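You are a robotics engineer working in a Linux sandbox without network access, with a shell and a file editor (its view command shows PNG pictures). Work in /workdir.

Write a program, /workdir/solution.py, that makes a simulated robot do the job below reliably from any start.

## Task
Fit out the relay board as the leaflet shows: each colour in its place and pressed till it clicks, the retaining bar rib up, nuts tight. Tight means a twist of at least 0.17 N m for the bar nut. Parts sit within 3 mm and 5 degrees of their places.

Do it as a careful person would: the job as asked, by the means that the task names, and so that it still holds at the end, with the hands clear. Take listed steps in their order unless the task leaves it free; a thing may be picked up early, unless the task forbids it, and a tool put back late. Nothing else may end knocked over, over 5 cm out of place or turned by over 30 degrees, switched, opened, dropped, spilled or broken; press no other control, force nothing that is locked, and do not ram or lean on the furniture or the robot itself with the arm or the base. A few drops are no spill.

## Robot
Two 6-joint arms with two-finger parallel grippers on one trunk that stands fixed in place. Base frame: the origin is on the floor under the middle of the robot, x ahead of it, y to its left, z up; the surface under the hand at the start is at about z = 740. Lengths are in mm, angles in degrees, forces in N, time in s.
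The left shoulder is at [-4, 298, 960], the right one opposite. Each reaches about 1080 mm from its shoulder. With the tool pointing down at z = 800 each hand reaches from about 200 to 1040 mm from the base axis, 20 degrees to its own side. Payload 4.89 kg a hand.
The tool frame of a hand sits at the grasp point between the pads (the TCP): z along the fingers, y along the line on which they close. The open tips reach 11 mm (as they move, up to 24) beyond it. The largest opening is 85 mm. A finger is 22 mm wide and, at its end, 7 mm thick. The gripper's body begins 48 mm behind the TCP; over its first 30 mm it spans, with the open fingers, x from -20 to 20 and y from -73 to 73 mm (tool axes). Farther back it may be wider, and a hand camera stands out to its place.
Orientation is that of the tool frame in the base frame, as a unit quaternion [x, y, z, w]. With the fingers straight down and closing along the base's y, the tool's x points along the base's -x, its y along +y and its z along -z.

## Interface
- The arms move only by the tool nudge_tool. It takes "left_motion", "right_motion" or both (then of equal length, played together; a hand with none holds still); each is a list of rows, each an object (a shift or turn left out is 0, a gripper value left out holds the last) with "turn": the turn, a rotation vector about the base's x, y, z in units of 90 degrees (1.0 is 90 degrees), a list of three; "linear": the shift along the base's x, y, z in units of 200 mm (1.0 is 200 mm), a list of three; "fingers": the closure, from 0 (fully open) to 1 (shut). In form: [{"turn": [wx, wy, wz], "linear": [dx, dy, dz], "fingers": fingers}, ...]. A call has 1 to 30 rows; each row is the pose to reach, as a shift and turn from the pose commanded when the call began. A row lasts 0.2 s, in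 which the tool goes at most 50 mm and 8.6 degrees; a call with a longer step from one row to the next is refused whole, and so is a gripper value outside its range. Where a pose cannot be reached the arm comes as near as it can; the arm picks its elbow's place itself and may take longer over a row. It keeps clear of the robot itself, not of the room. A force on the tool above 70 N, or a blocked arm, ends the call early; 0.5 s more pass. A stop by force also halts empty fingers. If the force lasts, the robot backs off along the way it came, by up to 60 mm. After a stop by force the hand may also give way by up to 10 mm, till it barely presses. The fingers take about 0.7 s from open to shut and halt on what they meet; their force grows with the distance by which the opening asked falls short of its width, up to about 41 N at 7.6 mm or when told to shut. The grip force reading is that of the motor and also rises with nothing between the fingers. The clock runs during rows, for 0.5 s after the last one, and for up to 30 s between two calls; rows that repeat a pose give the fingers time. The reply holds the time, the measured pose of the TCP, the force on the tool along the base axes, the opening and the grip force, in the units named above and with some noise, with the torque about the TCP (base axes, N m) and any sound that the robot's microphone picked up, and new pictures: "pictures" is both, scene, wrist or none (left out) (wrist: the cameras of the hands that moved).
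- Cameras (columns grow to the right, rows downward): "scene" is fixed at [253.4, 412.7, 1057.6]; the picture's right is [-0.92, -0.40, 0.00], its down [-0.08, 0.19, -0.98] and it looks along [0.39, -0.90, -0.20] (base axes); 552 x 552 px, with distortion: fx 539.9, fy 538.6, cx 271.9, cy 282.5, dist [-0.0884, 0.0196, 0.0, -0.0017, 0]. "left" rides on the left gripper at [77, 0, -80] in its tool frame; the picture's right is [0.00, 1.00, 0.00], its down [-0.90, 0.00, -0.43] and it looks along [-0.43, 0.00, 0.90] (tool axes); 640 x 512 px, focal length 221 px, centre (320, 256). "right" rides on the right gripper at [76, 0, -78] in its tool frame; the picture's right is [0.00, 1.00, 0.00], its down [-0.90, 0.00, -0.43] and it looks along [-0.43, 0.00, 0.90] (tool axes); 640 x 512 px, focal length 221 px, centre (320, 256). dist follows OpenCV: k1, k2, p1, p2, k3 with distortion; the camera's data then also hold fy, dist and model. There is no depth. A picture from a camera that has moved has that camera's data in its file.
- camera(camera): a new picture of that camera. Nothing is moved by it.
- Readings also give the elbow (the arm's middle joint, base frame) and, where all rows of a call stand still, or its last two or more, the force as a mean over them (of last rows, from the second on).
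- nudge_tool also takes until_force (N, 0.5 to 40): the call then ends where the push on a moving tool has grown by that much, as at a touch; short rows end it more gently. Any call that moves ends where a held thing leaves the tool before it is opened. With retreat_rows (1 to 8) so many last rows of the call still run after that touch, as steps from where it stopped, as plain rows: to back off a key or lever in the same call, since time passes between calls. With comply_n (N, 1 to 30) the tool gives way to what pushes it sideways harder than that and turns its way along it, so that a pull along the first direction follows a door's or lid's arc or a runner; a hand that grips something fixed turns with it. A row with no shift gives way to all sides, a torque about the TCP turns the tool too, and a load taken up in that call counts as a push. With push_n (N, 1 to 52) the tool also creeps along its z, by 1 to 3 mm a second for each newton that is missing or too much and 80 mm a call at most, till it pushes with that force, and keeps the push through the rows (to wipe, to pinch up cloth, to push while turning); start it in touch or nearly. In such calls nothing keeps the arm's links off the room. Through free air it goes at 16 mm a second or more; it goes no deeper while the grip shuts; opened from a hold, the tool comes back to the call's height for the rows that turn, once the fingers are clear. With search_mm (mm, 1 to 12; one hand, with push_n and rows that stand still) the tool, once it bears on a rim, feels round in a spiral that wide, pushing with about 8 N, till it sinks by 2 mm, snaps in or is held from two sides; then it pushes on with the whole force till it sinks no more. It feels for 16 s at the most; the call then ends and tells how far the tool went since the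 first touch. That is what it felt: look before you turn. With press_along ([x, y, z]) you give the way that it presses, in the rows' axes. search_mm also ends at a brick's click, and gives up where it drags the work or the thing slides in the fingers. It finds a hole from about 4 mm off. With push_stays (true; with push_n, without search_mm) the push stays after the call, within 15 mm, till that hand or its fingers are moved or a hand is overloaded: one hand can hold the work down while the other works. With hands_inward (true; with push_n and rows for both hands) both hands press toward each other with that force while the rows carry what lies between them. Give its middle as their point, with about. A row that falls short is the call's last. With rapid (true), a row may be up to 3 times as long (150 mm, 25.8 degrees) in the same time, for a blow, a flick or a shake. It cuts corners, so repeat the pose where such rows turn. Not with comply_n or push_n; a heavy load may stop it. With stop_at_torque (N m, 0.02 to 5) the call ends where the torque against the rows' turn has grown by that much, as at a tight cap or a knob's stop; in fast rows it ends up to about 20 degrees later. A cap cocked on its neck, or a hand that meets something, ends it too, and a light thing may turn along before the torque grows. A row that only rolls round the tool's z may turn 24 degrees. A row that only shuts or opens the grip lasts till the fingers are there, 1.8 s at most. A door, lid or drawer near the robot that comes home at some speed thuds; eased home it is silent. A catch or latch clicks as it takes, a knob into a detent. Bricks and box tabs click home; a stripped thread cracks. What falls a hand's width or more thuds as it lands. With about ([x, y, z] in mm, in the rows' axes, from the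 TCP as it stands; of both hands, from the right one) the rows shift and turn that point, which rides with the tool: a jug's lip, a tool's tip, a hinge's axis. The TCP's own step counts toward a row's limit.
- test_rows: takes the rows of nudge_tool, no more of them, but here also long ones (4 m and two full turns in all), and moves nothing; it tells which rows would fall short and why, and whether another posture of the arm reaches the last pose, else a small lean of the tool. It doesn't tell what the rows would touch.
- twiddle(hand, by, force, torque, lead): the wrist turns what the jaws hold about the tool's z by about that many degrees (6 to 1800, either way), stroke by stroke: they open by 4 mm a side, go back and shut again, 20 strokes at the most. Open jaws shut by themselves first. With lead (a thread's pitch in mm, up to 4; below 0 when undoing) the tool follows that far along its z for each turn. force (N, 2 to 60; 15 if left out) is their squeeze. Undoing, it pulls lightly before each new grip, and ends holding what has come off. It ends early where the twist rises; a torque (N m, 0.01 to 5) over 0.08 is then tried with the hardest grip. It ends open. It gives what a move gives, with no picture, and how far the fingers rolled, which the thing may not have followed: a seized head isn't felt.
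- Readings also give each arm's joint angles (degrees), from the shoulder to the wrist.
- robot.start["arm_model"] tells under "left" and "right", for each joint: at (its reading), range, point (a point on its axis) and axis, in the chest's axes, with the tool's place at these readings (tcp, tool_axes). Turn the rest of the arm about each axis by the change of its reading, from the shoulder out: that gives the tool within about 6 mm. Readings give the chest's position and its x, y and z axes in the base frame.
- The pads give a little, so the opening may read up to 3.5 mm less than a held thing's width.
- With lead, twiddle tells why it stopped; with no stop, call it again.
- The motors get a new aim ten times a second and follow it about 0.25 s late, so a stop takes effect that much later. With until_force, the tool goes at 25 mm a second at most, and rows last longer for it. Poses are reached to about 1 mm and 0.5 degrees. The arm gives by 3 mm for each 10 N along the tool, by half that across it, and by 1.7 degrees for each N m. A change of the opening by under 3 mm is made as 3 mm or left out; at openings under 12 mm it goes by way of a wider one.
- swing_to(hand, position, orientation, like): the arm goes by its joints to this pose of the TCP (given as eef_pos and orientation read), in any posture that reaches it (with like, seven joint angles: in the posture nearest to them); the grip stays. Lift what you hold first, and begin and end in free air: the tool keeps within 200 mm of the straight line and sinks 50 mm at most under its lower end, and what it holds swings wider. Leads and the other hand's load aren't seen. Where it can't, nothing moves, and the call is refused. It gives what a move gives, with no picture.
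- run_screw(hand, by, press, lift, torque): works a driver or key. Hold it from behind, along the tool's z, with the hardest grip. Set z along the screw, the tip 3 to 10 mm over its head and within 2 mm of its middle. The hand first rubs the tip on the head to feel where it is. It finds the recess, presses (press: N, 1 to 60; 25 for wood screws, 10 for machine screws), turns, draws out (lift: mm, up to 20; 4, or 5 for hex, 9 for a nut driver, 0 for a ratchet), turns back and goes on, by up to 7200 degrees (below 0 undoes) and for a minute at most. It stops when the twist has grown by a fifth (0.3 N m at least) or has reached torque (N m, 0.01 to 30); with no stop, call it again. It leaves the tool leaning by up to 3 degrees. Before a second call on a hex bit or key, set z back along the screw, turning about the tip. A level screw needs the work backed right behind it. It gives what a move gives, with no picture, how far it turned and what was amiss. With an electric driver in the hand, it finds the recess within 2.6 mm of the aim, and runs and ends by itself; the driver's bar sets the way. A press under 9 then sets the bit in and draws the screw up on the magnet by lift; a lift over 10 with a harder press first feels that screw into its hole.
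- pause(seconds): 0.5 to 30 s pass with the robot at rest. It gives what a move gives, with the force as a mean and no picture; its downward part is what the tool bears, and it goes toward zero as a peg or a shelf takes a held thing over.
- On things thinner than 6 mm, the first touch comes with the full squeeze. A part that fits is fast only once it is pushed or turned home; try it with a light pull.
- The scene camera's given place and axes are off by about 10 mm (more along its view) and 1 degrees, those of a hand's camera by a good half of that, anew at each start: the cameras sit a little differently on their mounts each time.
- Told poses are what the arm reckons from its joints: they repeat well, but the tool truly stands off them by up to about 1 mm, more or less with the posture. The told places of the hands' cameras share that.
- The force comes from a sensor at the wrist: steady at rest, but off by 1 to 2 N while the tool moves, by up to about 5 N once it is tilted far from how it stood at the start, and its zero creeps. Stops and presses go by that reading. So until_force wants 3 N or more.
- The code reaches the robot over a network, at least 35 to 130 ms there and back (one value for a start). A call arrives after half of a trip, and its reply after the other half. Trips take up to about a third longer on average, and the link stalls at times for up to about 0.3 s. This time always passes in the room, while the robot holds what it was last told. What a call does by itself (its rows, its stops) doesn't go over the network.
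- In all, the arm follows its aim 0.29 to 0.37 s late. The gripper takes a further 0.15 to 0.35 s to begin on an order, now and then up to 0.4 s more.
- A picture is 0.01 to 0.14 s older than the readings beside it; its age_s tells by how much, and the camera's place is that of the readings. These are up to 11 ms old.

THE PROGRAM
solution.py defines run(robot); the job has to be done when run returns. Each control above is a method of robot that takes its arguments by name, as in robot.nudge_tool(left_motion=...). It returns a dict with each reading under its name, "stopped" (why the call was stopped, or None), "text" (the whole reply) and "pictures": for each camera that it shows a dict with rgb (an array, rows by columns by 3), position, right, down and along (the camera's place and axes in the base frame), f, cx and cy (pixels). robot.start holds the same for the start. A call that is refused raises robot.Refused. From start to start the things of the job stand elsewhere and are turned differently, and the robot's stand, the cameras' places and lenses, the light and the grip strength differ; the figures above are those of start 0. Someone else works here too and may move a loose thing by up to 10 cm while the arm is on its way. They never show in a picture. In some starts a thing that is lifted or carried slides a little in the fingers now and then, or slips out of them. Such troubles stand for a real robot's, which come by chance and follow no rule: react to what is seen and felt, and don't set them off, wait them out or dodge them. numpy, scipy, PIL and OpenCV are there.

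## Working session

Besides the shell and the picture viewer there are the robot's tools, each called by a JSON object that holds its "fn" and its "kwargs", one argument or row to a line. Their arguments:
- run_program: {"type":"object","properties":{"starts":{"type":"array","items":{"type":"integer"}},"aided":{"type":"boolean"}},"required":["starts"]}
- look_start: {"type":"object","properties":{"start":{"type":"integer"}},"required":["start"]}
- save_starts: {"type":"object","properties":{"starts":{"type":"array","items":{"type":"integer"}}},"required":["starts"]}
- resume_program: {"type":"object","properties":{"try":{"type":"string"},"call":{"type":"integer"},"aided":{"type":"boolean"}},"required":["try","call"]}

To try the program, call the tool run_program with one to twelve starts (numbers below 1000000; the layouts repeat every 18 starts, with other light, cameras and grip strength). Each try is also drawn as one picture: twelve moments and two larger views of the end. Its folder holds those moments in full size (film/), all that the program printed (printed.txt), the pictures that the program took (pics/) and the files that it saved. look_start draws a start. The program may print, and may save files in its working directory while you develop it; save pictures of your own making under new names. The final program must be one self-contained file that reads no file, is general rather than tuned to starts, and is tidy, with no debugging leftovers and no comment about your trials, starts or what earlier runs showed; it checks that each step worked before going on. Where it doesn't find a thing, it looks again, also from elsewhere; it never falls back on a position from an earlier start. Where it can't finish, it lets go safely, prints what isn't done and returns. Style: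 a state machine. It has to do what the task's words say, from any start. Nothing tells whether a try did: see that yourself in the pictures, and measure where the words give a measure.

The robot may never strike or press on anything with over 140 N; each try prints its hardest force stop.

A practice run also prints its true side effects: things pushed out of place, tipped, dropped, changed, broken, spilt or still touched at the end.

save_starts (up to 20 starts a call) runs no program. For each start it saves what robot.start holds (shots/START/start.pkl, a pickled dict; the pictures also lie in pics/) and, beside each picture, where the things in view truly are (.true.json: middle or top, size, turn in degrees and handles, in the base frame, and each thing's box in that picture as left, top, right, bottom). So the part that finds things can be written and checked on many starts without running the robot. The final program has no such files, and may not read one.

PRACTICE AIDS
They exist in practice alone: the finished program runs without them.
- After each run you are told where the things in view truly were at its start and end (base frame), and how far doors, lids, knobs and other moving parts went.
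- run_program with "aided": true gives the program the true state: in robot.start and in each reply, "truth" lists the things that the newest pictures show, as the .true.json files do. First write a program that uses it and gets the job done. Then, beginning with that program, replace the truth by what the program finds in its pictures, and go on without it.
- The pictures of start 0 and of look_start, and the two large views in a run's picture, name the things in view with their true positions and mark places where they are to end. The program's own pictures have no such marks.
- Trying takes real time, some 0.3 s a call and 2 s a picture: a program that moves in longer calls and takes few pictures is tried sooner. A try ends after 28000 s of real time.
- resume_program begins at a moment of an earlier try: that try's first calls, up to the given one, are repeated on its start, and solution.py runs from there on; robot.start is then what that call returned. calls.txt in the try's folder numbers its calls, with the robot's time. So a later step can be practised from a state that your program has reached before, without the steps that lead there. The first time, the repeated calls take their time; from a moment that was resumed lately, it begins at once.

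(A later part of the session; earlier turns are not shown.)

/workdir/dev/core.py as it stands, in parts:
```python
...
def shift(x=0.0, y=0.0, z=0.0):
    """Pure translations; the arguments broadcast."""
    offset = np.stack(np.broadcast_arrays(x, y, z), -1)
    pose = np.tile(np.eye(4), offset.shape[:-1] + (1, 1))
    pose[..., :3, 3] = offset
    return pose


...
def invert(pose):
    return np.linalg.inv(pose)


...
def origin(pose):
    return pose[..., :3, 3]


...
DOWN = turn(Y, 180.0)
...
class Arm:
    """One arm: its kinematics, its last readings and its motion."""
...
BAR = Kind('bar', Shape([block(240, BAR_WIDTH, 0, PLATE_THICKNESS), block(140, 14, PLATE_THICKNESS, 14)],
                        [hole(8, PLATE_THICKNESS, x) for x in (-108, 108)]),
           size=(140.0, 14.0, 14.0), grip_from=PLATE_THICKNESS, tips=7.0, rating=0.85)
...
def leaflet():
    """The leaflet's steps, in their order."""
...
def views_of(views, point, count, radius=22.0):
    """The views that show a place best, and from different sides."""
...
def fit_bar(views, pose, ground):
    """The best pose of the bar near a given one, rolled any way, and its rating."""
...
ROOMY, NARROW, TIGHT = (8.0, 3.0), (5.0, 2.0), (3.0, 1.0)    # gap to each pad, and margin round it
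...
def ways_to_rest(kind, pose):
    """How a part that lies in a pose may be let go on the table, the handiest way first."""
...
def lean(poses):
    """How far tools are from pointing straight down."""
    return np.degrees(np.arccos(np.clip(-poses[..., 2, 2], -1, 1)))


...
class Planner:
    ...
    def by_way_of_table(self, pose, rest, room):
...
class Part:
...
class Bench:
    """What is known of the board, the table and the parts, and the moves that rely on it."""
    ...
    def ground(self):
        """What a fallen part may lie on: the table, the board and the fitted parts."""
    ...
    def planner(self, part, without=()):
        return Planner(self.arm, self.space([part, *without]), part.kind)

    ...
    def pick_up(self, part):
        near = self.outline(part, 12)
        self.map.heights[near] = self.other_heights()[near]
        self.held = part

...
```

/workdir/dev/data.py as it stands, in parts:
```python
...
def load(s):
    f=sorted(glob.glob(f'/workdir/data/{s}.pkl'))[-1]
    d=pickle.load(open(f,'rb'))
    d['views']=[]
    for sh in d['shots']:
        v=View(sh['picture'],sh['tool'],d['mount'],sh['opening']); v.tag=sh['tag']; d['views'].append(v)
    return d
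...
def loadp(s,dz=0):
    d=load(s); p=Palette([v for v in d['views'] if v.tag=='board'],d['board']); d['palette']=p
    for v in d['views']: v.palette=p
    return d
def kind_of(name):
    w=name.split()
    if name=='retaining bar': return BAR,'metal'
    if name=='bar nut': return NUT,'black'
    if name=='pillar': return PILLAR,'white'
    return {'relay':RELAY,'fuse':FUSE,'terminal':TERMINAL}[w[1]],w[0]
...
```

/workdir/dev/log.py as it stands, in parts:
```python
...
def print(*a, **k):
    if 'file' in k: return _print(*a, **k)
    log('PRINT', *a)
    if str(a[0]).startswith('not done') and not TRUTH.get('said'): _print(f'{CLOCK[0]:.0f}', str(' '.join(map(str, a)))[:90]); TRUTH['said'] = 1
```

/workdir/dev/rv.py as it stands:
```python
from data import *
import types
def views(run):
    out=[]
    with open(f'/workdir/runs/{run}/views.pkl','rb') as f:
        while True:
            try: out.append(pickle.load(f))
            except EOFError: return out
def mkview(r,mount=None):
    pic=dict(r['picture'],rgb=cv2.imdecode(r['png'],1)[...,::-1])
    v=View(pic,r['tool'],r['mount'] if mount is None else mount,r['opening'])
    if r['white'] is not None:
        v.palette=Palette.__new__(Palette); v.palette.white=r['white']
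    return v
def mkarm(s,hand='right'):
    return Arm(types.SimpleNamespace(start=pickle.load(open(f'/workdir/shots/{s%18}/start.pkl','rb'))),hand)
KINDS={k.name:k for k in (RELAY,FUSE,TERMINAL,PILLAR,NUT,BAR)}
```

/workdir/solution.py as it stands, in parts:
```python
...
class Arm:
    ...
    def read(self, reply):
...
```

```bash
cd /workdir && (timeout 560 dev/py dev/plan_test.py 6 7 8 9 10 11 > /tmp/pt1.txt 2>&1 & timeout 560 dev/py dev/plan_test.py 12 13 14 15 16 17 > /tmp/pt2.txt 2>&1; wait; cat /tmp/pt1.txt /tmp/pt2.txt)
```

```text
6 |r S(30,60,w28) F |r S(35,55,w28) F |r S(30,60,w28) F |r S(40,50,w28) F |f L(0,0,w25) S(25,65,w25) F |f S(25,65,w25) F |f S(25,65,w25) F |t L(0,0,w24) S(25,65,w23) F |t S(25,65,w23) F |t S(25,65,w23) F |t S(25,65,w23) F |p F |p F |b Ln(43,35,w14) L(35,35,w14) L(35,35,w14) L(35,35,w14) |n F |n F 33
7 |r S(30,60,w28) F |r S(40,50,w28) F |r S(25,65,w28) F |r S(30,60,w28) F |f S(25,65,w25) F |f S(25,65,w25) F |f L(5,5,w25) S(25,65,w25) F |t L(0,0,w24) S(25,65,w23) F |t L(0,0,w23) S(25,65,w23) F |t S(25,65,w23) F |t L(15,15,w24) S(25,65,w23) F |p F |p F |b F |n S(5,5,w24) F |n S(25,25,w24) F 33
8 |r S(25,65,w28) F |r S(30,60,w28) F |r S(30,60,w28) F |r S(40,50,w28) F |f Sn(45,45,w25) F |f S(25,65,w25) F |f S(25,65,w25) F |t L(5,5,w24) S(25,65,w23) F |t S(30,60,w23) F |t L(5,5,w24) S(25,65,w23) F |t S(25,65,w23) F |p F |p F |b F |n F |n S(15,15,w24) F 27
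9 |r L(0,0,w41) S(30,60,w28) F |r S(25,65,w28) F |r S(30,60,w28) F |r S(35,55,w28) F |f S(25,65,w25) F |f S(40,50,w25) F |f S(25,65,w25) F |t S(25,65,w23) F |t S(25,65,w23) F |t S(25,65,w23) F |t L(20,20,w24) S(25,65,w23) F |p F |p S(10,10,w16) F |b Sn(43,20,w14) F |n F |n F 32
10 |r S(30,60,w28) F |r S(40,50,w28) F |r S(30,60,w28) F |r S(30,60,w28) F |f Sn(25,65,w25) F |f S(25,65,w25) F |f S(25,65,w25) F |t L(0,0,w23) S(25,65,w23) F |t S(25,65,w23) F |t L(0,0,w24) S(25,65,w23) F |t S(25,65,w23) F |p F |p F |b F |n F |n F 28
11 bar aside: S(13,0,w14) |r S(30,60,w28) F |r S(25,65,w28) F |r S(30,60,w28) F |r S(35,55,w28) F |f L(0,0,w25) S(25,65,w25) F |f S(25,65,w25) F |f S(25,65,w25) F |t S(30,60,w23) F |t S(25,65,w23) F |t S(25,65,w23) F |t L(5,5,w23) S(25,65,w23) F |p F |p F |b F |n F |n F 35
12 |r L(0,0,w41) S(30,60,w28) F |r S(40,50,w28) F |r S(40,50,w28) F |r L(0,0,w28) S(30,60,w28) F |f S(25,65,w25) [69] F |f S(25,65,w25) F |f L(0,0,w25) S(25,65,w25) F |t S(25,65,w23) F |t S(25,65,w23) F |t S(25,65,w23) F |t S(25,65,w23) F |p F |p S(5,5,w16) F |b F |n F |n F 31
13 |r L(20,20,w28) S(40,50,w28) F |r S(40,50,w28) F |r S(30,60,w28) F |r S(40,50,w28) F |f S(25,65,w25) F |f S(25,65,w25) F |f S(25,65,w25) F |t S(25,65,w23) F |t L(0,0,w23) S(25,65,w23) F |t Sn(25,65,w23) F |t L(0,0,w23) S(25,65,w23) F |p F |p F |b F |n F |n F 27
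14 |r S(30,60,w28) F |r S(40,50,w28) F |r L(5,5,w28) S(40,50,w28) F |r S(40,50,w28) F |f L(0,0,w27) S(25,65,w25) F |f L(0,0,w27) S(25,65,w25) F |f S(25,65,w25) F |t S(45,45,w23) F |t S(25,65,w23) F |t S(25,65,w23) F |t L(15,15,w24) S(25,65,w23) F |p F |p F |b F |n F |n F 28
15 bar aside: S(0,0,w14) |r S(35,55,w28) F |r S(25,65,w28) F |r S(40,50,w28) F |r L(0,0,w28) S(40,50,w28) F |f S(25,65,w25) F |f S(45,45,w25) F |f S(45,45,w25) F |t L(0,0,w23) S(25,65,w23) F |t S(25,65,w23) F |t S(50,40,w23) F |t S(25,65,w23) F |p F |p S(10,10,w16) F |b F |n F |n S(20,20,w24) F 37
16 bar aside: S(0,0,w14) |r S(30,60,w28) F |r S(35,55,w28) F |r S(40,50,w28) F |r L(0,0,w28) S(30,60,w28) F |f L(0,0,w27) S(25,65,w25) F |f S(25,65,w25) F |f S(25,65,w25) F |t L(5,5,w23) S(25,65,w23) F |t L(0,0,w24) S(25,65,w23) F |t L(5,5,w23) S(25,65,w23) F |t S(25,65,w23) F |p F |p F |b F |n F |n F 33
17 |r L(0,0,w28) S(40,50,w28) F |r L(0,0,w41) S(30,60,w28) F |r S(30,60,w28) F |r S(40,50,w28) F |f Sn(25,65,w25) F |f S(45,45,w25) F |f S(30,60,w25) F |t Ln(5,5,w24) S(25,65,w23) F |t S(25,65,w23) F |t L(25,25,w24) S(25,65,w23) F |t S(25,65,w23) F |p F |p F |b S(1,0,w14) F |n F |n F 38
```

```bash
cd /workdir && cat dev/t42.py; cat dev/build.sh; ls runs | tail -30
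```

```text
from rv import *
import os,core
runs=sorted(d for d in os.listdir('/workdir/runs') if os.path.exists(f'/workdir/runs/{d}/views.pkl') and d[:3]>='025')
for run in runs[int(sys.argv[1])::2]:
    R=[]
    with open(f'/workdir/runs/{run}/views.pkl','rb') as f:
        try:
            while True:
                R.append(pickle.load(f))
                if R[-1]['parts']: break
        except EOFError: continue
    first=R[-1]; s=int(run.split('start')[1]); hand='right' if origin(first['board'])[1]<0 else 'left'
    ts=[t for r in R for t in (r['truth'] or []) if t['name']=='retaining bar']
    if not ts: continue
    arm=mkarm(s,hand); arm.mount=first['mount']; b=Bench(arm,first['board'])
    vs=[mkview(r,arm.mount) for r in R if r['state'] in('confirm_board','calibrate_camera','map_table')]
    b.draw_map(vs); t0=time.time()
    p,r=find_bar(vs,b.ground(),b.map.open_top); t=ts[0]
    tilt=np.degrees(np.arccos(np.clip(p[2,2],-1,1)))
    print(run[:3],run[9:],'true',t['tilt'],f'fit {tilt:.0f} {r:.2f}',(BAR.middle(p)-t['centre']).round(0),'<<<<' if abs(tilt-t['tilt'])>8 else '',f'{time.time()-t0:.0f}s',flush=True)
#!/bin/bash
# usage: build.sh [extra.py]   -> solution.py (with the extra appended) and dev/core.py
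cd /workdir
cat dev/src/*.py > dev/core.py
cat dev/core.py "$@" > solution.py
028_start245
028_start247
028_start249
029_start250
029_start251
029_start252
029_start253
029_start254
029_start255
034_start2000
034_start2018
034_start2021
034_start2032
034_start2041
034_start2049
034_start250
035_start224
035_start256
035_start257
035_start258
035_start259
035_start260
035_start261
035_start262
036_start264
036_start265
036_start267
036_start270
036_start271
036_start273
```

```bash
cd /workdir && cat dev/lg.sh; grep -n -i "bar" runs/035_start258/log.txt | head -40; cat shots/6/pics/*scene*.true.json | python3 -c "
import json,sys
d=json.load(sys.stdin)
ts=d if isinstance(d,list) else d.get('things',d)
for t in ts:
    if 'bar' in t['name']: print(t)
"
```

```text
#!/bin/bash
# lg.sh run from to : compact log
awk -v a=${2:-0} -v b=${3:-99999} '$1+0>=a && $1+0<=b' /workdir/runs/$1/log.txt | sed -E "s/'hardest press[^']*', 'stops so far: [0-9]+'(, )?//; s/; the commanded pose.*//; s/stopped in row [0-9]+ \((right|left) hand\): //; s/the force on the tool changed by as much as was asked/TOUCH/; s/it sank and bears again, or is held from two sides/SANK/; s/the (right|left) tool went since the first touch/went/; s/ +/ /g; s/\[[0-9.]+s (#[0-9]+)\]/\1/; s/\[ /[/g; s/ \]/]/g; s/\. / /g; s/\.\]/]/g" | grep -v '\[\]$' | grep -av "PRINT\|^ *[0-9.]* \(approach\|take\|carry\|recover\|search\|check\|set_down\|choose\) \[" | cut -c1-${W:-150}
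306: 1243.9    fit_bar metal bar v57 1.07 at [-167.3  -80.2   13.3] z-row [-0.0, -0.67, 0.74] err [ 0.  -0.5  0.1]
308: 1243.9 choose metal bar at [-167.  -80.   13.] up 0.7 w14 gap8 lean 42>5 to [  -0. -240.] up 1 [4.6s #404]
309: 1257.9    refine approach bar v60 1.11 shift [ 0.  -0.1 -0. ] turn [-0.1  0.  -0. ] err [ 0.1 -0.4  0.1]
316: 1289.8    find_bar metal bar v61 1.11 at [  -2.6 -249.2   15.8] z-row [0.0, 0.04, 1.0] err [-0.4 -0.6  8.6]
319: 1311.4    fit_bar metal bar v64 1.14 at [  -2.4 -249.1   15.6] z-row [0.0, 0.05, 1.0] err [-0.2 -0.4  8.5]
321: 1311.4 choose metal bar at [  -2. -249.   16.] up 1.0 w14 gap8 lean 3>0 FINAL [0.4s #418]
322: 1321.8    refine approach bar v67 1.13 shift [ 0.1  0.1 -0.2] turn [ 0.1 -0.1  0. ] err [-0.4 -0.5  8.3]
324: 1333.7 take RAISED Trouble('the fingers shut to 0 mm, not on the metal bar') call 423
325: 1333.7 PRINT take: the fingers shut to 0 mm, not on the metal bar
327: 1348.8    find_bar metal bar v68 1.14 at [  -2.6 -249.3   15.6] z-row [0.0, 0.04, 1.0] err [-0.4 -0.6  8.4]
330: 1370.7    fit_bar metal bar v71 1.13 at [  -2.5 -249.1   15.7] z-row [0.0, 0.04, 1.0] err [-0.3 -0.5  8.6]
332: 1370.7 choose metal bar at [  -2. -249.   16.] up 1.0 w14 gap8 lean 2>0 FINAL [0.3s #431]
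333: 1381.4    refine approach bar v74 1.12 shift [-0.1  0.2 -0.4] turn [-0.3  0.   0. ] err [-0.2 -0.7  8.2]
335: 1393.5 take RAISED Trouble('the fingers shut to 0 mm, not on the metal bar') call 436
336: 1393.5 PRINT take: the fingers shut to 0 mm, not on the metal bar
338: 1408.5    find_bar metal bar v75 1.14 at [  -2.5 -249.1   16.1] z-row [0.01, 0.05, 1.0] err [-0.3 -0.5  9. ]
341: 1429.8    fit_bar metal bar v78 1.14 at [  -2.4 -249.3   16. ] z-row [0.0, 0.04, 1.0] err [-0.3 -0.6  8.8]
343: 1429.8 choose metal bar at [  -2. -249.   16.] up 1.0 w14 gap8 lean 3>0 FINAL [0.4s #444]
344: 1440.3    refine approach bar v81 1.13 shift [-0.1  0.1 -0.2] turn [-0.  -0.1 -0. ] err [-0.1 -0.7  8.7]
346: 1452.3 take RAISED Trouble('the fingers shut to 0 mm, not on the metal bar') call 449
347: 1452.3 PRINT take: the fingers shut to 0 mm, not on the metal bar
349: 1467.3    find_bar metal bar v82 1.14 at [  -2.5 -249.2   15.4] z-row [0.0, 0.05, 1.0] err [-0.3 -0.6  8.3]
352: 1488.6    fit_bar metal bar v85 1.14 at [  -2.4 -249.2   15.7] z-row [0.0, 0.05, 1.0] err [-0.2 -0.6  8.5]
354: 1488.6 choose metal bar at [  -2. -249.   16.] up 1.0 w14 gap8 lean 3>0 FINAL [0.3s #457]
355: 1498.7    refine approach bar v88 1.13 shift [-0.1  0.1 -0.1] turn [ 0.  -0.1 -0. ] err [-0.2 -0.6  8.4]
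357: 1510.4 take RAISED Trouble('the fingers shut to 0 mm, not on the metal bar') call 462
358: 1510.4 PRINT take: the fingers shut to 0 mm, not on the metal bar
360: 1525.3    find_bar metal bar v89 1.13 at [  -2.5 -249.3   15.9] z-row [0.01, 0.02, 1.0] err [-0.3 -0.7  8.7]
363: 1545.4    fit_bar metal bar v92 1.14 at [  -2.4 -249.3   15.7] z-row [0.0, 0.04, 1.0] err [-0.2 -0.6  8.5]
365: 1545.4 choose metal bar at [  -2. -249.   16.] up 1.0 w14 gap8 lean 2>0 FINAL [0.2s #470]
366: 1554.8    refine approach bar v95 1.13 shift [-0.2  0.1 -0.2] turn [-0.  -0.2  0. ] err [ 0.  -0.8  8.3]
368: 1566.6 take RAISED Trouble('the fingers shut to 0 mm, not on the metal bar') call 475
369: 1566.6 PRINT take: the fingers shut to 0 mm, not on the metal bar
371: 1581.9    find_bar metal bar v96 1.14 at [  -2.6 -249.4   15.6] z-row [0.0, 0.04, 1.0] err [-0.4 -0.8  8.4]
374: 1602.1    fit_bar metal bar v99 1.13 at [  -2.4 -249.3   16. ] z-row [0.0, 0.04, 1.0] err [-0.2 -0.6  8.8]
376: 1602.1 choose metal bar at [  -2. -249.   16.] up 1.0 w14 gap8 lean 2>0 FINAL [0.4s #483]
377: 1611.7    refine approach bar v102 1.12 shift [-0.2  0.1 -0.1] turn [-0.2 -0.2  0. ] err [-0.1 -0.8  8.6]
379: 1622.9 take RAISED Trouble('the fingers shut to 0 mm, not on the metal bar') call 488
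380: 1622.9 PRINT take: the fingers shut to 0 mm, not on the metal bar
382: 1638.3    find_bar metal bar v103 1.14 at [  -2.5 -249.2   15.8] z-row [0.0, 0.04, 1.0] err [-0.3 -0.5  8.6]
{'name': 'retaining bar', 'centre': [513.0, -391.0, 753.0], 'size': [240.0, 24.0, 14.0], 'yaw': -92.0, 'tilt': 44, 'foot_top_z': [740.0, 767.0], 'box': [285, 303, 352, 361]}
{'name': 'bar nut', 'centre': [821.0, -186.0, 748.0], 'size': [25.0, 25.0, 16.0], 'yaw': -164.0, 'tilt': 0, 'foot_top_z': [740.0, 756.0], 'box': [121, 333, 136, 345]}
{'name': 'bar nut', 'centre': [583.0, -387.0, 748.0], 'size': [25.0, 25.0, 16.0], 'yaw': -107.0, 'tilt': 0, 'foot_top_z': [740.0, 756.0], 'box': [283, 318, 296, 330]}
```

```bash
cd /workdir && (timeout 570 dev/py dev/t42.py 0 > /tmp/t42a.txt 2>&1 & timeout 570 dev/py dev/t42.py 1 > /tmp/t42b.txt 2>&1; wait; cat /tmp/t42a.txt /tmp/t42b.txt)
```

```text
025 199 true 7 fit 6 1.05 [-0.  1.  1.]  9s
025 201 true 0 fit 0 1.16 [ 0. -0.  0.]  7s
025 207 true 39 fit 39 0.96 [-0.  0. -0.]  8s
025 210 true 0 fit 0 1.26 [-1. -0. -2.]  8s
026 212 true 0 fit 2 0.86 [ 1. 24. 20.]  10s
026 214 true 0 fit 0 1.24 [ 1. -0.  0.]  8s
026 216 true 0 fit 0 1.14 [-0.  0. -0.]  7s
026 222 true 44 fit 42 1.04 [ 0.  0. -0.]  8s
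027 211 true 0 fit 0 1.28 [-1.  0. -1.]  7s
027 218 true 0 fit 0 1.26 [-1. -0. -1.]  7s
027 224 true 0 fit 0 1.16 [-0. -0.  0.]  9s
027 232 true 0 fit 0 1.16 [-0. -0. -0.]  8s
028 234 true 0 fit 0 1.30 [-0.  0. -1.]  10s
028 239 true 5 fit 4 1.25 [-0.  0. -1.]  8s
028 243 true 39 fit 33 0.98 [ 0. -0.  0.]  9s
028 247 true 0 fit 0 1.21 [-0.  0. -1.]  9s
035 224 true 0 fit 0 1.19 [-0. -0. -0.]  8s
035 257 true 5 fit 4 1.26 [-0.  1. -0.]  8s
035 259 true 4 fit 4 1.16 [-1.  0. -1.]  7s
035 261 true 39 fit 38 1.03 [ 0.  0. -0.]  7s
036 264 true 0 fit 0 1.18 [ 0.  0. -2.]  7s
036 267 true 0 fit 0 1.16 [-0. -1. -0.]  8s
036 271 true 7 fit 5 1.01 [ 2. -4. -1.]  7s
025 200 true 0 fit 0 1.24 [ 0.  1. -2.]  9s
025 204 true 44 fit 42 0.97 [ 1. -0. -0.]  8s
025 209 true 17 fit 13 1.12 [ 0. -0. -0.]  7s
025 211 true 0 fit 0 1.28 [-0.  0. -1.]  8s
026 213 true 0 fit 0 1.23 [-1. -0.  0.]  10s
026 215 true 5 fit 1 0.96 [-0.  1. -1.]  9s
026 221 true 5 fit 4 1.22 [ 0. -1. -0.]  8s
026 229 true 0 fit 0 1.25 [-1.  0. -1.]  7s
027 212 true 0 fit 0 1.23 [ 0. -0. -0.]  8s
027 221 true 5 fit 4 1.22 [ 0. -0. -1.]  9s
027 226 true 0 fit 0 1.15 [ 0. -0. -1.]  7s
027 233 true 5 fit 1 1.14 [ 0.  0. -0.]  8s
028 236 true 0 fit 0 1.22 [-1.  1. -1.]  8s
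028 240 true 44 fit 44 1.04 [ 0. -1. -0.]  8s
028 245 true 17 fit 13 1.06 [-0.  2. -1.]  10s
028 249 true 0 fit 0 1.19 [-1. -0.  0.]  9s
035 256 true 0 fit 0 1.23 [-1.  1. -2.]  8s
035 258 true 44 fit 43 1.05 [ 0. -0.  0.]  7s
035 260 true 0 fit 0 1.24 [-0.  0.  0.]  8s
035 262 true 0 fit 0 1.24 [-1.  1. -2.]  7s
036 265 true 0 fit 0 1.28 [-0.  0. -1.]  7s
036 270 true 0 fit 0 1.25 [-1.  0. -1.]  8s
036 273 true 0 fit 0 1.16 [1. 0. 0.]  7s
```

```bash
cd /workdir && cat dev/rebuild.py; cat dev/rv.py; cat dev/t45.py; diff <(cat bak/src_10/65_grips.py) dev/src/65_grips.py
```

```text
from rv import *
from stuck import picture
def rebuild(run,upto,hook=None):
    R=views(run); s=int(run.split('start')[1])
    first=next(r for r in R if r['parts']); hand='right' if origin(first['board'])[1]<0 else 'left'
    arm=mkarm(s,hand); arm.mount=first['mount']; b=Bench(arm,first['board'])
    b.draw_map([mkview(r,arm.mount) for r in R if r['state'] in('confirm_board','calibrate_camera','map_table')])
    old=[]
    for r in R[first['n']:upto+1]:
        new=[Part(KINDS[k],c,p,flat,fitted) for k,c,p,flat,fitted,held in r['parts']]
        b.parts=old
        for p in old:
            if not p.fitted and not any(q.kind is p.kind and length(q.middle-p.middle)<6 for q in new) and r['state']!='search': b.pick_up(p)
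        b.held=None; b.parts=old=new
        arm.pose=r['tool']; b.notice(mkview(r))
        if hook: hook(r,arm,b)
    part=r['part'] and min(b.parts,key=lambda p:length(p.middle-KINDS[r['part'][0]].middle(r['part'][2])))
    return arm,b,part,R
from data import *
import types
def views(run):
    out=[]
    with open(f'/workdir/runs/{run}/views.pkl','rb') as f:
        while True:
            try: out.append(pickle.load(f))
            except EOFError: return out
def mkview(r,mount=None):
    pic=dict(r['picture'],rgb=cv2.imdecode(r['png'],1)[...,::-1])
    v=View(pic,r['tool'],r['mount'] if mount is None else mount,r['opening'])
    if r['white'] is not None:
        v.palette=Palette.__new__(Palette); v.palette.white=r['white']
    return v
def mkarm(s,hand='right'):
    return Arm(types.SimpleNamespace(start=pickle.load(open(f'/workdir/shots/{s%18}/start.pkl','rb'))),hand)
KINDS={k.name:k for k in (RELAY,FUSE,TERMINAL,PILLAR,NUT,BAR)}
from data import *
import sys,types
rng=np.random.default_rng(1)
for s in map(int,sys.argv[1:]):
    e=pickle.load(open(f'/workdir/data/det{s}.pkl','rb'))
    robot=types.SimpleNamespace(start=pickle.load(open(f'/workdir/shots/{s}/start.pkl','rb')))
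    arm=Arm(robot,e['hand']); arm.mount=load(s)['mount']; b=Bench(arm,e['board']); b.map=e['map0']
    for n,ps in e['res'].items(): b.parts+=[Part(*kind_of(n),p) for p in ps]
    steps=leaflet()
    for step in steps[:13]:
        part=next(p for p in b.parts if p.kind is step.kind and p.colour==step.colour and not p.fitted)
        b.map.heights[b.outline(part,10)]=0; part.pose=b.board@step.place; part.fitted=True
    bar=[p for p in b.parts if p.kind is BAR][0]; step=steps[13]; b.map.heights[b.outline(bar,10)]=0
    for trial in range(5):
        sp=b.space([bar]); roll=(180,180,119,-119,180)[trial]
        while True:
            pose=b.table@shift(rng.uniform(-200,150),rng.uniform(-330,330))@turn(Z,rng.uniform(0,360))@BAR.standing(turn(X,roll))
            room,inl=sp.room(place(pose,BAR.shape.surface))
            if room>2 and inl>5: break
        bar.pose=pose; bar.fitted=False; arm.pose=b.board@shift(z=200)@DOWN; out=[]; t0=time.time()
        def go(pose,ops,load=None):
            w=route(arm,b.space(),arm.pose,pose,ops,load)
            if w is None: out.append('NOWAY')
            arm.pose=pose
        for k in range(5):
            plan=b.planner(bar).plan(bar.pose,b.board@step.place,(ROOMY,NARROW)) or b.planner(bar).plan(bar.pose,b.board@step.place,(TIGHT,))
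            if not plan: out.append('NONE'); break
            tool=bar.pose@plan.grip; go(hover(tool),[plan.opening])
            rl=lambda p:np.degrees(np.arctan2(p[2,1],p[2,2]))
            if plan.stroke is not None: out.append(f'tip>{rl(plan.target):.0f}'); bar.pose=plan.target; continue
            b.pick_up(bar); go(shift(z=48)@plan.target@plan.grip,[plan.width],place(invert(plan.grip),BAR.shape.surface)); b.held=None
            if plan.final: out.append('F'); break
            out.append(f'w{plan.width:.0f}g{plan.room[0]:.0f}({lean(tool):.0f},{lean(plan.target@plan.grip):.0f})>{rl(plan.target):.0f}')
            bar.pose=plan.target
            if abs(abs(rl(bar.pose))-55)<3: bar.pose=shift(*BAR.middle(bar.pose)[:2],b.level)@turn(Z,heading(bar.pose))@BAR.rests[0][0]
        print(s,roll,origin(invert(b.table)@pose)[:2].round(),f'room {room:.0f}',*out,f'{time.time()-t0:.0f}s',flush=True)
37c37,40
<         return [(shift(along) @ body @ turn(Z, angle), 11.0, half, y)
---
>         rib, edges = (body, half, y), (shift(z=5) @ turn(X, 180), 5.0, BAR_WIDTH)
>         flats = [(shift(z=top / 2) @ turn(X, angle), y / 2, top) for angle in (90, 270)]
>         return [(shift(along) @ face @ turn(Z, angle), 11.0, half, gap)
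>                 for face, half, gap in [rib, edges] + flats
58c61
<         corners = place(face @ tips, rectangle(11, width / 2 + 7.5))
---
>         corners = place(tips, rectangle(11, width / 2 + 7.5))
61c64
<             good &= (corners[..., 2].min(1) > PLATE_THICKNESS + 1) & (abs(tilt - 180) <= 30)
---
>             good &= (corners[..., 2].min(1) > 1 - half_z) & (abs(tilt - 180) <= 30)
65c68
<                        corners[good], costs[good]))
---
>                        place(face, corners[good]), costs[good]))
73a77,99
> def tipping_grips(progress):
>     """Where the shut fingers are on the bar as it lay rib down, from when they begin to tip it (0)
>     to when they have done (1): their edge bears on the plate beside the rib, and follows it round."""
>     angle, radius = math.radians(10 + 60 * progress), 14.1 - 0.6 * progress
>     tool = shift(0, 18 + radius * math.sin(angle), 14 - radius * math.cos(angle) - tip_reach(0))
>     return np.concatenate([BAR.turns @ tool @ turn(Z, angle) for angle in (90, -90)])
> 
> 
> def tipped():
>     """For each of those grips, the pose in which the bar then lies on an edge, in the same frame."""
>     return np.concatenate([BAR.turns @ shift(0, 15.85, 1.1) @ turn(X, 61)] * 2)
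> 
> 
> def ways_to_rest(kind, pose):
>     """How a part that lies in a pose may be let go on the table, the handiest way first."""
>     if kind is BAR:
>         return [kind.standing(turn(X, roll)) for roll in (0, 55, 180)]   # from 55 it settles rib up
>     rests = [rest for rest, _ in kind.rests]
>     if pose[2, 2] < -0.5 and len(rests) > 2:
>         rests[1] = shift(z=3) @ kind.standing(turn(Y, -100))             # it settles on its side
>     return rests
> 
> 
75c101,102
<     """Grips in which a part that rests in a given way is easily fitted or turned, and their width."""
---
>     """The ways in which a part that rests in a given way is easily fitted or turned, each as the
>     grips that it takes one after the other, and their width."""
76a104,108
>     if kind is BAR and rest[2, 2] < 0:
>         by_upper_edge = shift(0, -7, top / 2) @ turn(X, -90) @ turn(Z, [0, 0, 180, 180])
>         return np.stack([tipping_grips(1), tipped() @ by_upper_edge @ shift(z=-tip_reach(top))], 1), top
>     if kind is BAR:
>         return invert(rest) @ kind.rests[0][0] @ fitting_grips(kind)[:, None], y
78c110
<         return fitting_grips(kind)[::4 if kind.round else 1], y
---
>         return fitting_grips(kind)[::4 if kind.round else 1, None], y
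85c117
<     return tips @ shift(z=-tip_reach(width)), width
---
>     return tips[:, None] @ shift(z=-tip_reach(width)), width
127a160
>     stroke: np.ndarray = None        # if the part is only tipped: where the shut fingers go from the grip
151,154c184
<         rests = [rest for rest, _ in self.kind.rests[:1 if self.kind is BAR else None]]
<         if pose[2, 2] < -0.5 and len(rests) > 2:
<             rests[1] = shift(z=3) @ self.kind.standing(turn(Y, -100))    # let go so, it settles on its side
<         ways = [functools.partial(self.by_way_of_table, pose, rest) for rest in rests]
---
>         ways = [functools.partial(self.by_way_of_table, pose, rest) for rest in ways_to_rest(self.kind, pose)]
156c186,188
<             ways.insert(0, functools.partial(self.direct, pose, goal))
---
>             rib_down = self.kind is BAR and pose[2, 2] < 0
>             ways.insert(0, functools.partial(self.tipping, pose) if rib_down
>                         else functools.partial(self.direct, pose, goal))
181a214,227
>     def tipping(self, pose, room):
>         """A plan to tip the bar onto an edge, where it lies rib down on bare table."""
>         grips, ends, targets = tipping_grips(0), tipping_grips(1), pose @ tipped()
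>         if lean(pose @ grips[0]) > 6 or BAR.middle(pose)[2] > self.space.level + 10:
>             return None
>         costs = effort(self.arm, pose @ ends, self.arm.pose)
>         costs[self.space.room(place(targets, BAR.shape.surface))[0] < 2 * room[1]] = np.inf
>         for k in admitted(costs, lambda some: self.takes(pose @ grips[some], 0, room)
>                           & self.takes(pose @ ends[some], 0, room), 4):
>             if self.by_way_of_table(targets[k], ways_to_rest(BAR, pose)[1], NARROW):
>                 stroke = np.array([tipping_grips(progress)[k] for progress in np.linspace(0, 1, 13)])
>                 return Plan(grips[k], 0.0, (0.0, room[1]), None, targets[k], False, stroke)
>         return None
> 
197c243,244
<         way, pick = np.nonzero(abs(rests[:, 2, :3] @ grips.poses[:, :3, 1].T) < 0.1)     # the pads end level
---
>         slopes = abs(rests[:, 2, :3] @ grips.poses[:, :3, 1].T)          # of the line between the pads
>         way, pick = np.nonzero(slopes < (0.7 if self.kind is BAR else 0.1))
224c271
<         next_grips, next_width = onward_grips(kind, rest)
---
>         ways, next_width = onward_grips(kind, rest)
230c277
<                  + np.min([effort(self.arm, poses @ g, start) for g in next_grips], 0)
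---
>                  + np.min([effort(self.arm, poses @ way[-1], start) for way in ways], 0)
236c283,284
<             good[good] = np.any([self.takes(poses[some[good]] @ g, next_width, ROOMY) for g in next_grips], 0)
---
>             good[good] = np.any([np.all([self.takes(poses[some[good]] @ next_grip, next_width, ROOMY)
>                                          for next_grip in way], 0) for way in ways], 0)
```

```bash
cd /workdir && cat > dev/t49.py <<'EOF'
from data import *
import sys,types
for s in map(int,sys.argv[1:]):
    e=pickle.load(open(f'/workdir/data/det{s}.pkl','rb'))
    robot=types.SimpleNamespace(start=pickle.load(open(f'/workdir/shots/{s}/start.pkl','rb')))
    arm=Arm(robot,e['hand']); arm.mount=load(s)['mount']; b=Bench(arm,e['board']); b.map=e['map0']
    for n,ps in e['res'].items(): b.parts+=[Part(*kind_of(n),p) for p in ps]
    steps=leaflet()
    bar=[p for p in b.parts if p.kind is BAR][0]; d=loadp(s); bar.pose=fit_bar(views_of(d["views"],bar.middle,4,110),bar.pose,b.ground())[0]
    for step in steps[:13]:
        part=next(p for p in b.parts if p.kind is step.kind and p.colour==step.colour and not p.fitted)
        b.pick_up(part); b.held=None; part.pose=b.board@step.place; part.fitted=True
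    arm.pose=b.board@shift(z=200)@DOWN
    print(s,(invert(b.table)@bar.pose).round(2))
    pl=b.planner(bar)
    for rest in ways_to_rest(BAR,bar.pose):
        for room in (ROOMY,NARROW,TIGHT):
            p=pl.by_way_of_table(bar.pose,rest,room)
            print(np.degrees(np.arctan2(rest[2,1],rest[2,2])).round(),room,p and (p.width,p.grip[:3,1].round(2),p.grip[:3,2].round(2),origin(p.grip).round(1),lean(bar.pose@p.grip).round(),lean(p.target@p.grip).round()))
EOF
dev/py dev/t49.py 6 9
```

```text
6 [[   0.04   -0.68   -0.73 -161.91]
 [   1.      0.03    0.03  -80.61]
 [   0.     -0.74    0.68    8.84]
 [   0.      0.      0.      1.  ]]
0.0 (8.0, 3.0) None
0.0 (5.0, 2.0) None
0.0 (3.0, 1.0) (np.float64(14.0), array([0., 1., 0.]), array([-0.17,  0.  , -0.98]), array([49.4,  0. , 34.4]), np.float64(48.0), np.float64(10.0))
55.0 (8.0, 3.0) None
55.0 (5.0, 2.0) (np.float64(14.0), array([-0., -0., -1.]), array([-0.,  1., -0.]), array([-45. , -26.3,   7. ]), np.float64(43.0), np.float64(35.0))
55.0 (3.0, 1.0) (np.float64(14.0), array([-0., -0., -1.]), array([-0.,  1., -0.]), array([-30. , -24.3,   7. ]), np.float64(43.0), np.float64(35.0))
180.0 (8.0, 3.0) None
180.0 (5.0, 2.0) None
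180.0 (3.0, 1.0) None
9 [[   1.      0.03   -0.02  -31.8 ]
 [  -0.03    0.78   -0.63 -138.15]
 [  -0.      0.63    0.78    7.55]
 [   0.      0.      0.      1.  ]]
0.0 (8.0, 3.0) None
0.0 (5.0, 2.0) (np.float64(14.0), array([0., 1., 0.]), array([ 0.34,  0.  , -0.94]), array([-39. ,   0. ,  34.2]), np.float64(43.0), np.float64(20.0))
0.0 (3.0, 1.0) (np.float64(14.0), array([0., 1., 0.]), array([ 0.42,  0.  , -0.91]), array([-7.5,  0. , 32.8]), np.float64(45.0), np.float64(25.0))
55.0 (8.0, 3.0) None
55.0 (5.0, 2.0) None
55.0 (3.0, 1.0) None
180.0 (8.0, 3.0) None
180.0 (5.0, 2.0) None
180.0 (3.0, 1.0) None
```

```bash
cd /workdir && awk 'length>104 {print FILENAME": "FNR": "length": "$0}' dev/src/*.py; python3 -m pyflakes solution.py 2>&1 | head; python3 - <<'EOF'
import ast,re,collections
src=open('/workdir/solution.py').read()
t=ast.parse(src)
names=set()
for n in ast.walk(t):
    if isinstance(n,(ast.FunctionDef,ast.ClassDef)): names.add(n.name)
    if isinstance(n,ast.Name) and isinstance(n.ctx,ast.Store): names.add(n.id)
    if isinstance(n,ast.Attribute) and isinstance(n.ctx,ast.Store): names.add(n.attr)
    if isinstance(n,ast.arg): names.add(n.arg)
for n in sorted(names):
    c=len(re.findall(r'\b'+n+r'\b',src))
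    if c<2: print('unused',n)
EOF
```

```text
dev/src/20_arm.py: 212: 107:         """Turn a nut stroke by stroke.  Tell whether the twist rose to the torque, and how far it went."""
dev/src/20_arm.py: 213: 107:         reply = self.read(self.robot.twiddle(hand=self.hand, by=angle, force=15, torque=torque, lead=lead))
dev/src/50_parts.py: 87: 109:         """Its pose in an attitude, with its middle over the origin and its lowest corner level with that."""
dev/src/50_parts.py: 121: 106:               size=(16.0, 16.0, 45.0), grip_from=0.0, tips=24.0, rating=0.95, round=True, reversible=True)
dev/src/50_parts.py: 124: 105: BAR = Kind('bar', Shape([block(240, BAR_WIDTH, 0, PLATE_THICKNESS), block(140, 14, PLATE_THICKNESS, 14)],
dev/src/52_fit.py: 46: 106:         step = length(sample(self.tones, pixels + self.across) - sample(self.tones, pixels - self.across))
dev/src/52_fit.py: 132: 105:     pose, _ = best_fit(refine_freely(views[:3], kind, colour, guess, 3, 13, ground) for guess in guesses)
dev/src/55_map.py: 216: 110:     return frame(along, across, np.cross(along, across), origin(pose @ plate)) @ turn(X, roll) @ invert(plate)
dev/src/55_map.py: 236: 109:     lying = fitted(fitted(rolled(best, roll), (5, 2.5, 2.5, 0, 0.7, 0.4), 9)[0], (1, 0.7, 1, 0, 0.5, 0.3), 6)
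dev/src/55_map.py: 237: 110:     return lying if lying[1] > rating - 0.04 else (best, rating)     # a slight roll is hard to tell from none
dev/src/55_map.py: 241: 106:     """Whether views belie a pose of the bar: the rib draws lines along it, and its underside is plain."""
dev/src/65_grips.py: 21: 108:         """Which grips keep the hand off the table with the part in a pose over it, and their costs then."""
dev/src/65_grips.py: 160: 106:     stroke: np.ndarray = None        # if the part is only tipped: where the shut fingers go from the grip
dev/src/65_grips.py: 179: 105:             good[good] = self.space.admits(self.arm, shift(z=rise) @ hover(tools[good]), opening, margin)
dev/src/65_grips.py: 184: 110:         ways = [functools.partial(self.by_way_of_table, pose, rest) for rest in ways_to_rest(self.kind, pose)]
dev/src/65_grips.py: 272: 105:         x, y, yaw = grid(np.arange(-200.0, 180, 20), np.arange(-400.0, 400, 20), np.arange(0.0, 360, 15))
dev/src/65_grips.py: 274: 105:         room, inland = space.room(place(poses, kind.shape.probes if kind is BAR else kind.shape.corners))
dev/src/65_grips.py: 276: 109:         costs = (effort(self.arm, poses @ grip, start) + 12 * ramp(room, 42, 12) + 10 * ramp(inland, 120, 32)
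dev/src/70_bench.py: 46: 106:         self.touched = np.zeros(MAP_SIZE, bool)      # where the fingers have met something: slivers count
dev/src/70_bench.py: 88: 111:         return np.select([self.touched, fringe], [heights, cv2.morphologyEx(heights, cv2.MORPH_OPEN, disc(4))],
dev/src/70_bench.py: 157: 105:             for pose in [] if kind is BAR else find_flat(views, self.table, kind, colour, vacant, count):
dev/src/80_job.py: 5: 111: OUTLOOKS = ((25, 0), (20, 25), (20, -25), (35, 0), (5, 0))       # pitch and yaw of a hand that seeks the board
dev/src/80_job.py: 127: 112:                 board, sockets = best_fit([board_near(view, bench.board), board_in_view(view, bench.board, 24)])
dev/src/80_job.py: 209: 108:                 if part is not hemmed and (bench.outline(part, 0) & bench.around(hemmed.middle, 110)).any()]
dev/src/80_job.py: 223: 111:         part.views = bench.screen(bench.look_round(part.middle, 240 if part.kind is BAR else 195), part.colour)
dev/src/80_job.py: 236: 119:         another = any(length(other.middle - part.kind.middle(pose)) < 10 for other in bench.loose if other is not part)
dev/src/80_job.py: 276: 114:             pose, _ = refine_freely(views + part.views, part.kind, part.colour, part.pose, 1, 2.5, bench.ground())
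dev/src/80_job.py: 315: 111:         if part.kind is BAR and arm.opening > plan.width + 2.5:      # they have caught the plate under the rib
dev/src/80_job.py: 337: 106:         return {NUT: self.start_nut, PILLAR: self.slip_on, BAR: self.slip_on}.get(part.kind, self.plug_in)
python3.13: No module named pyflakes
unused __call__
```

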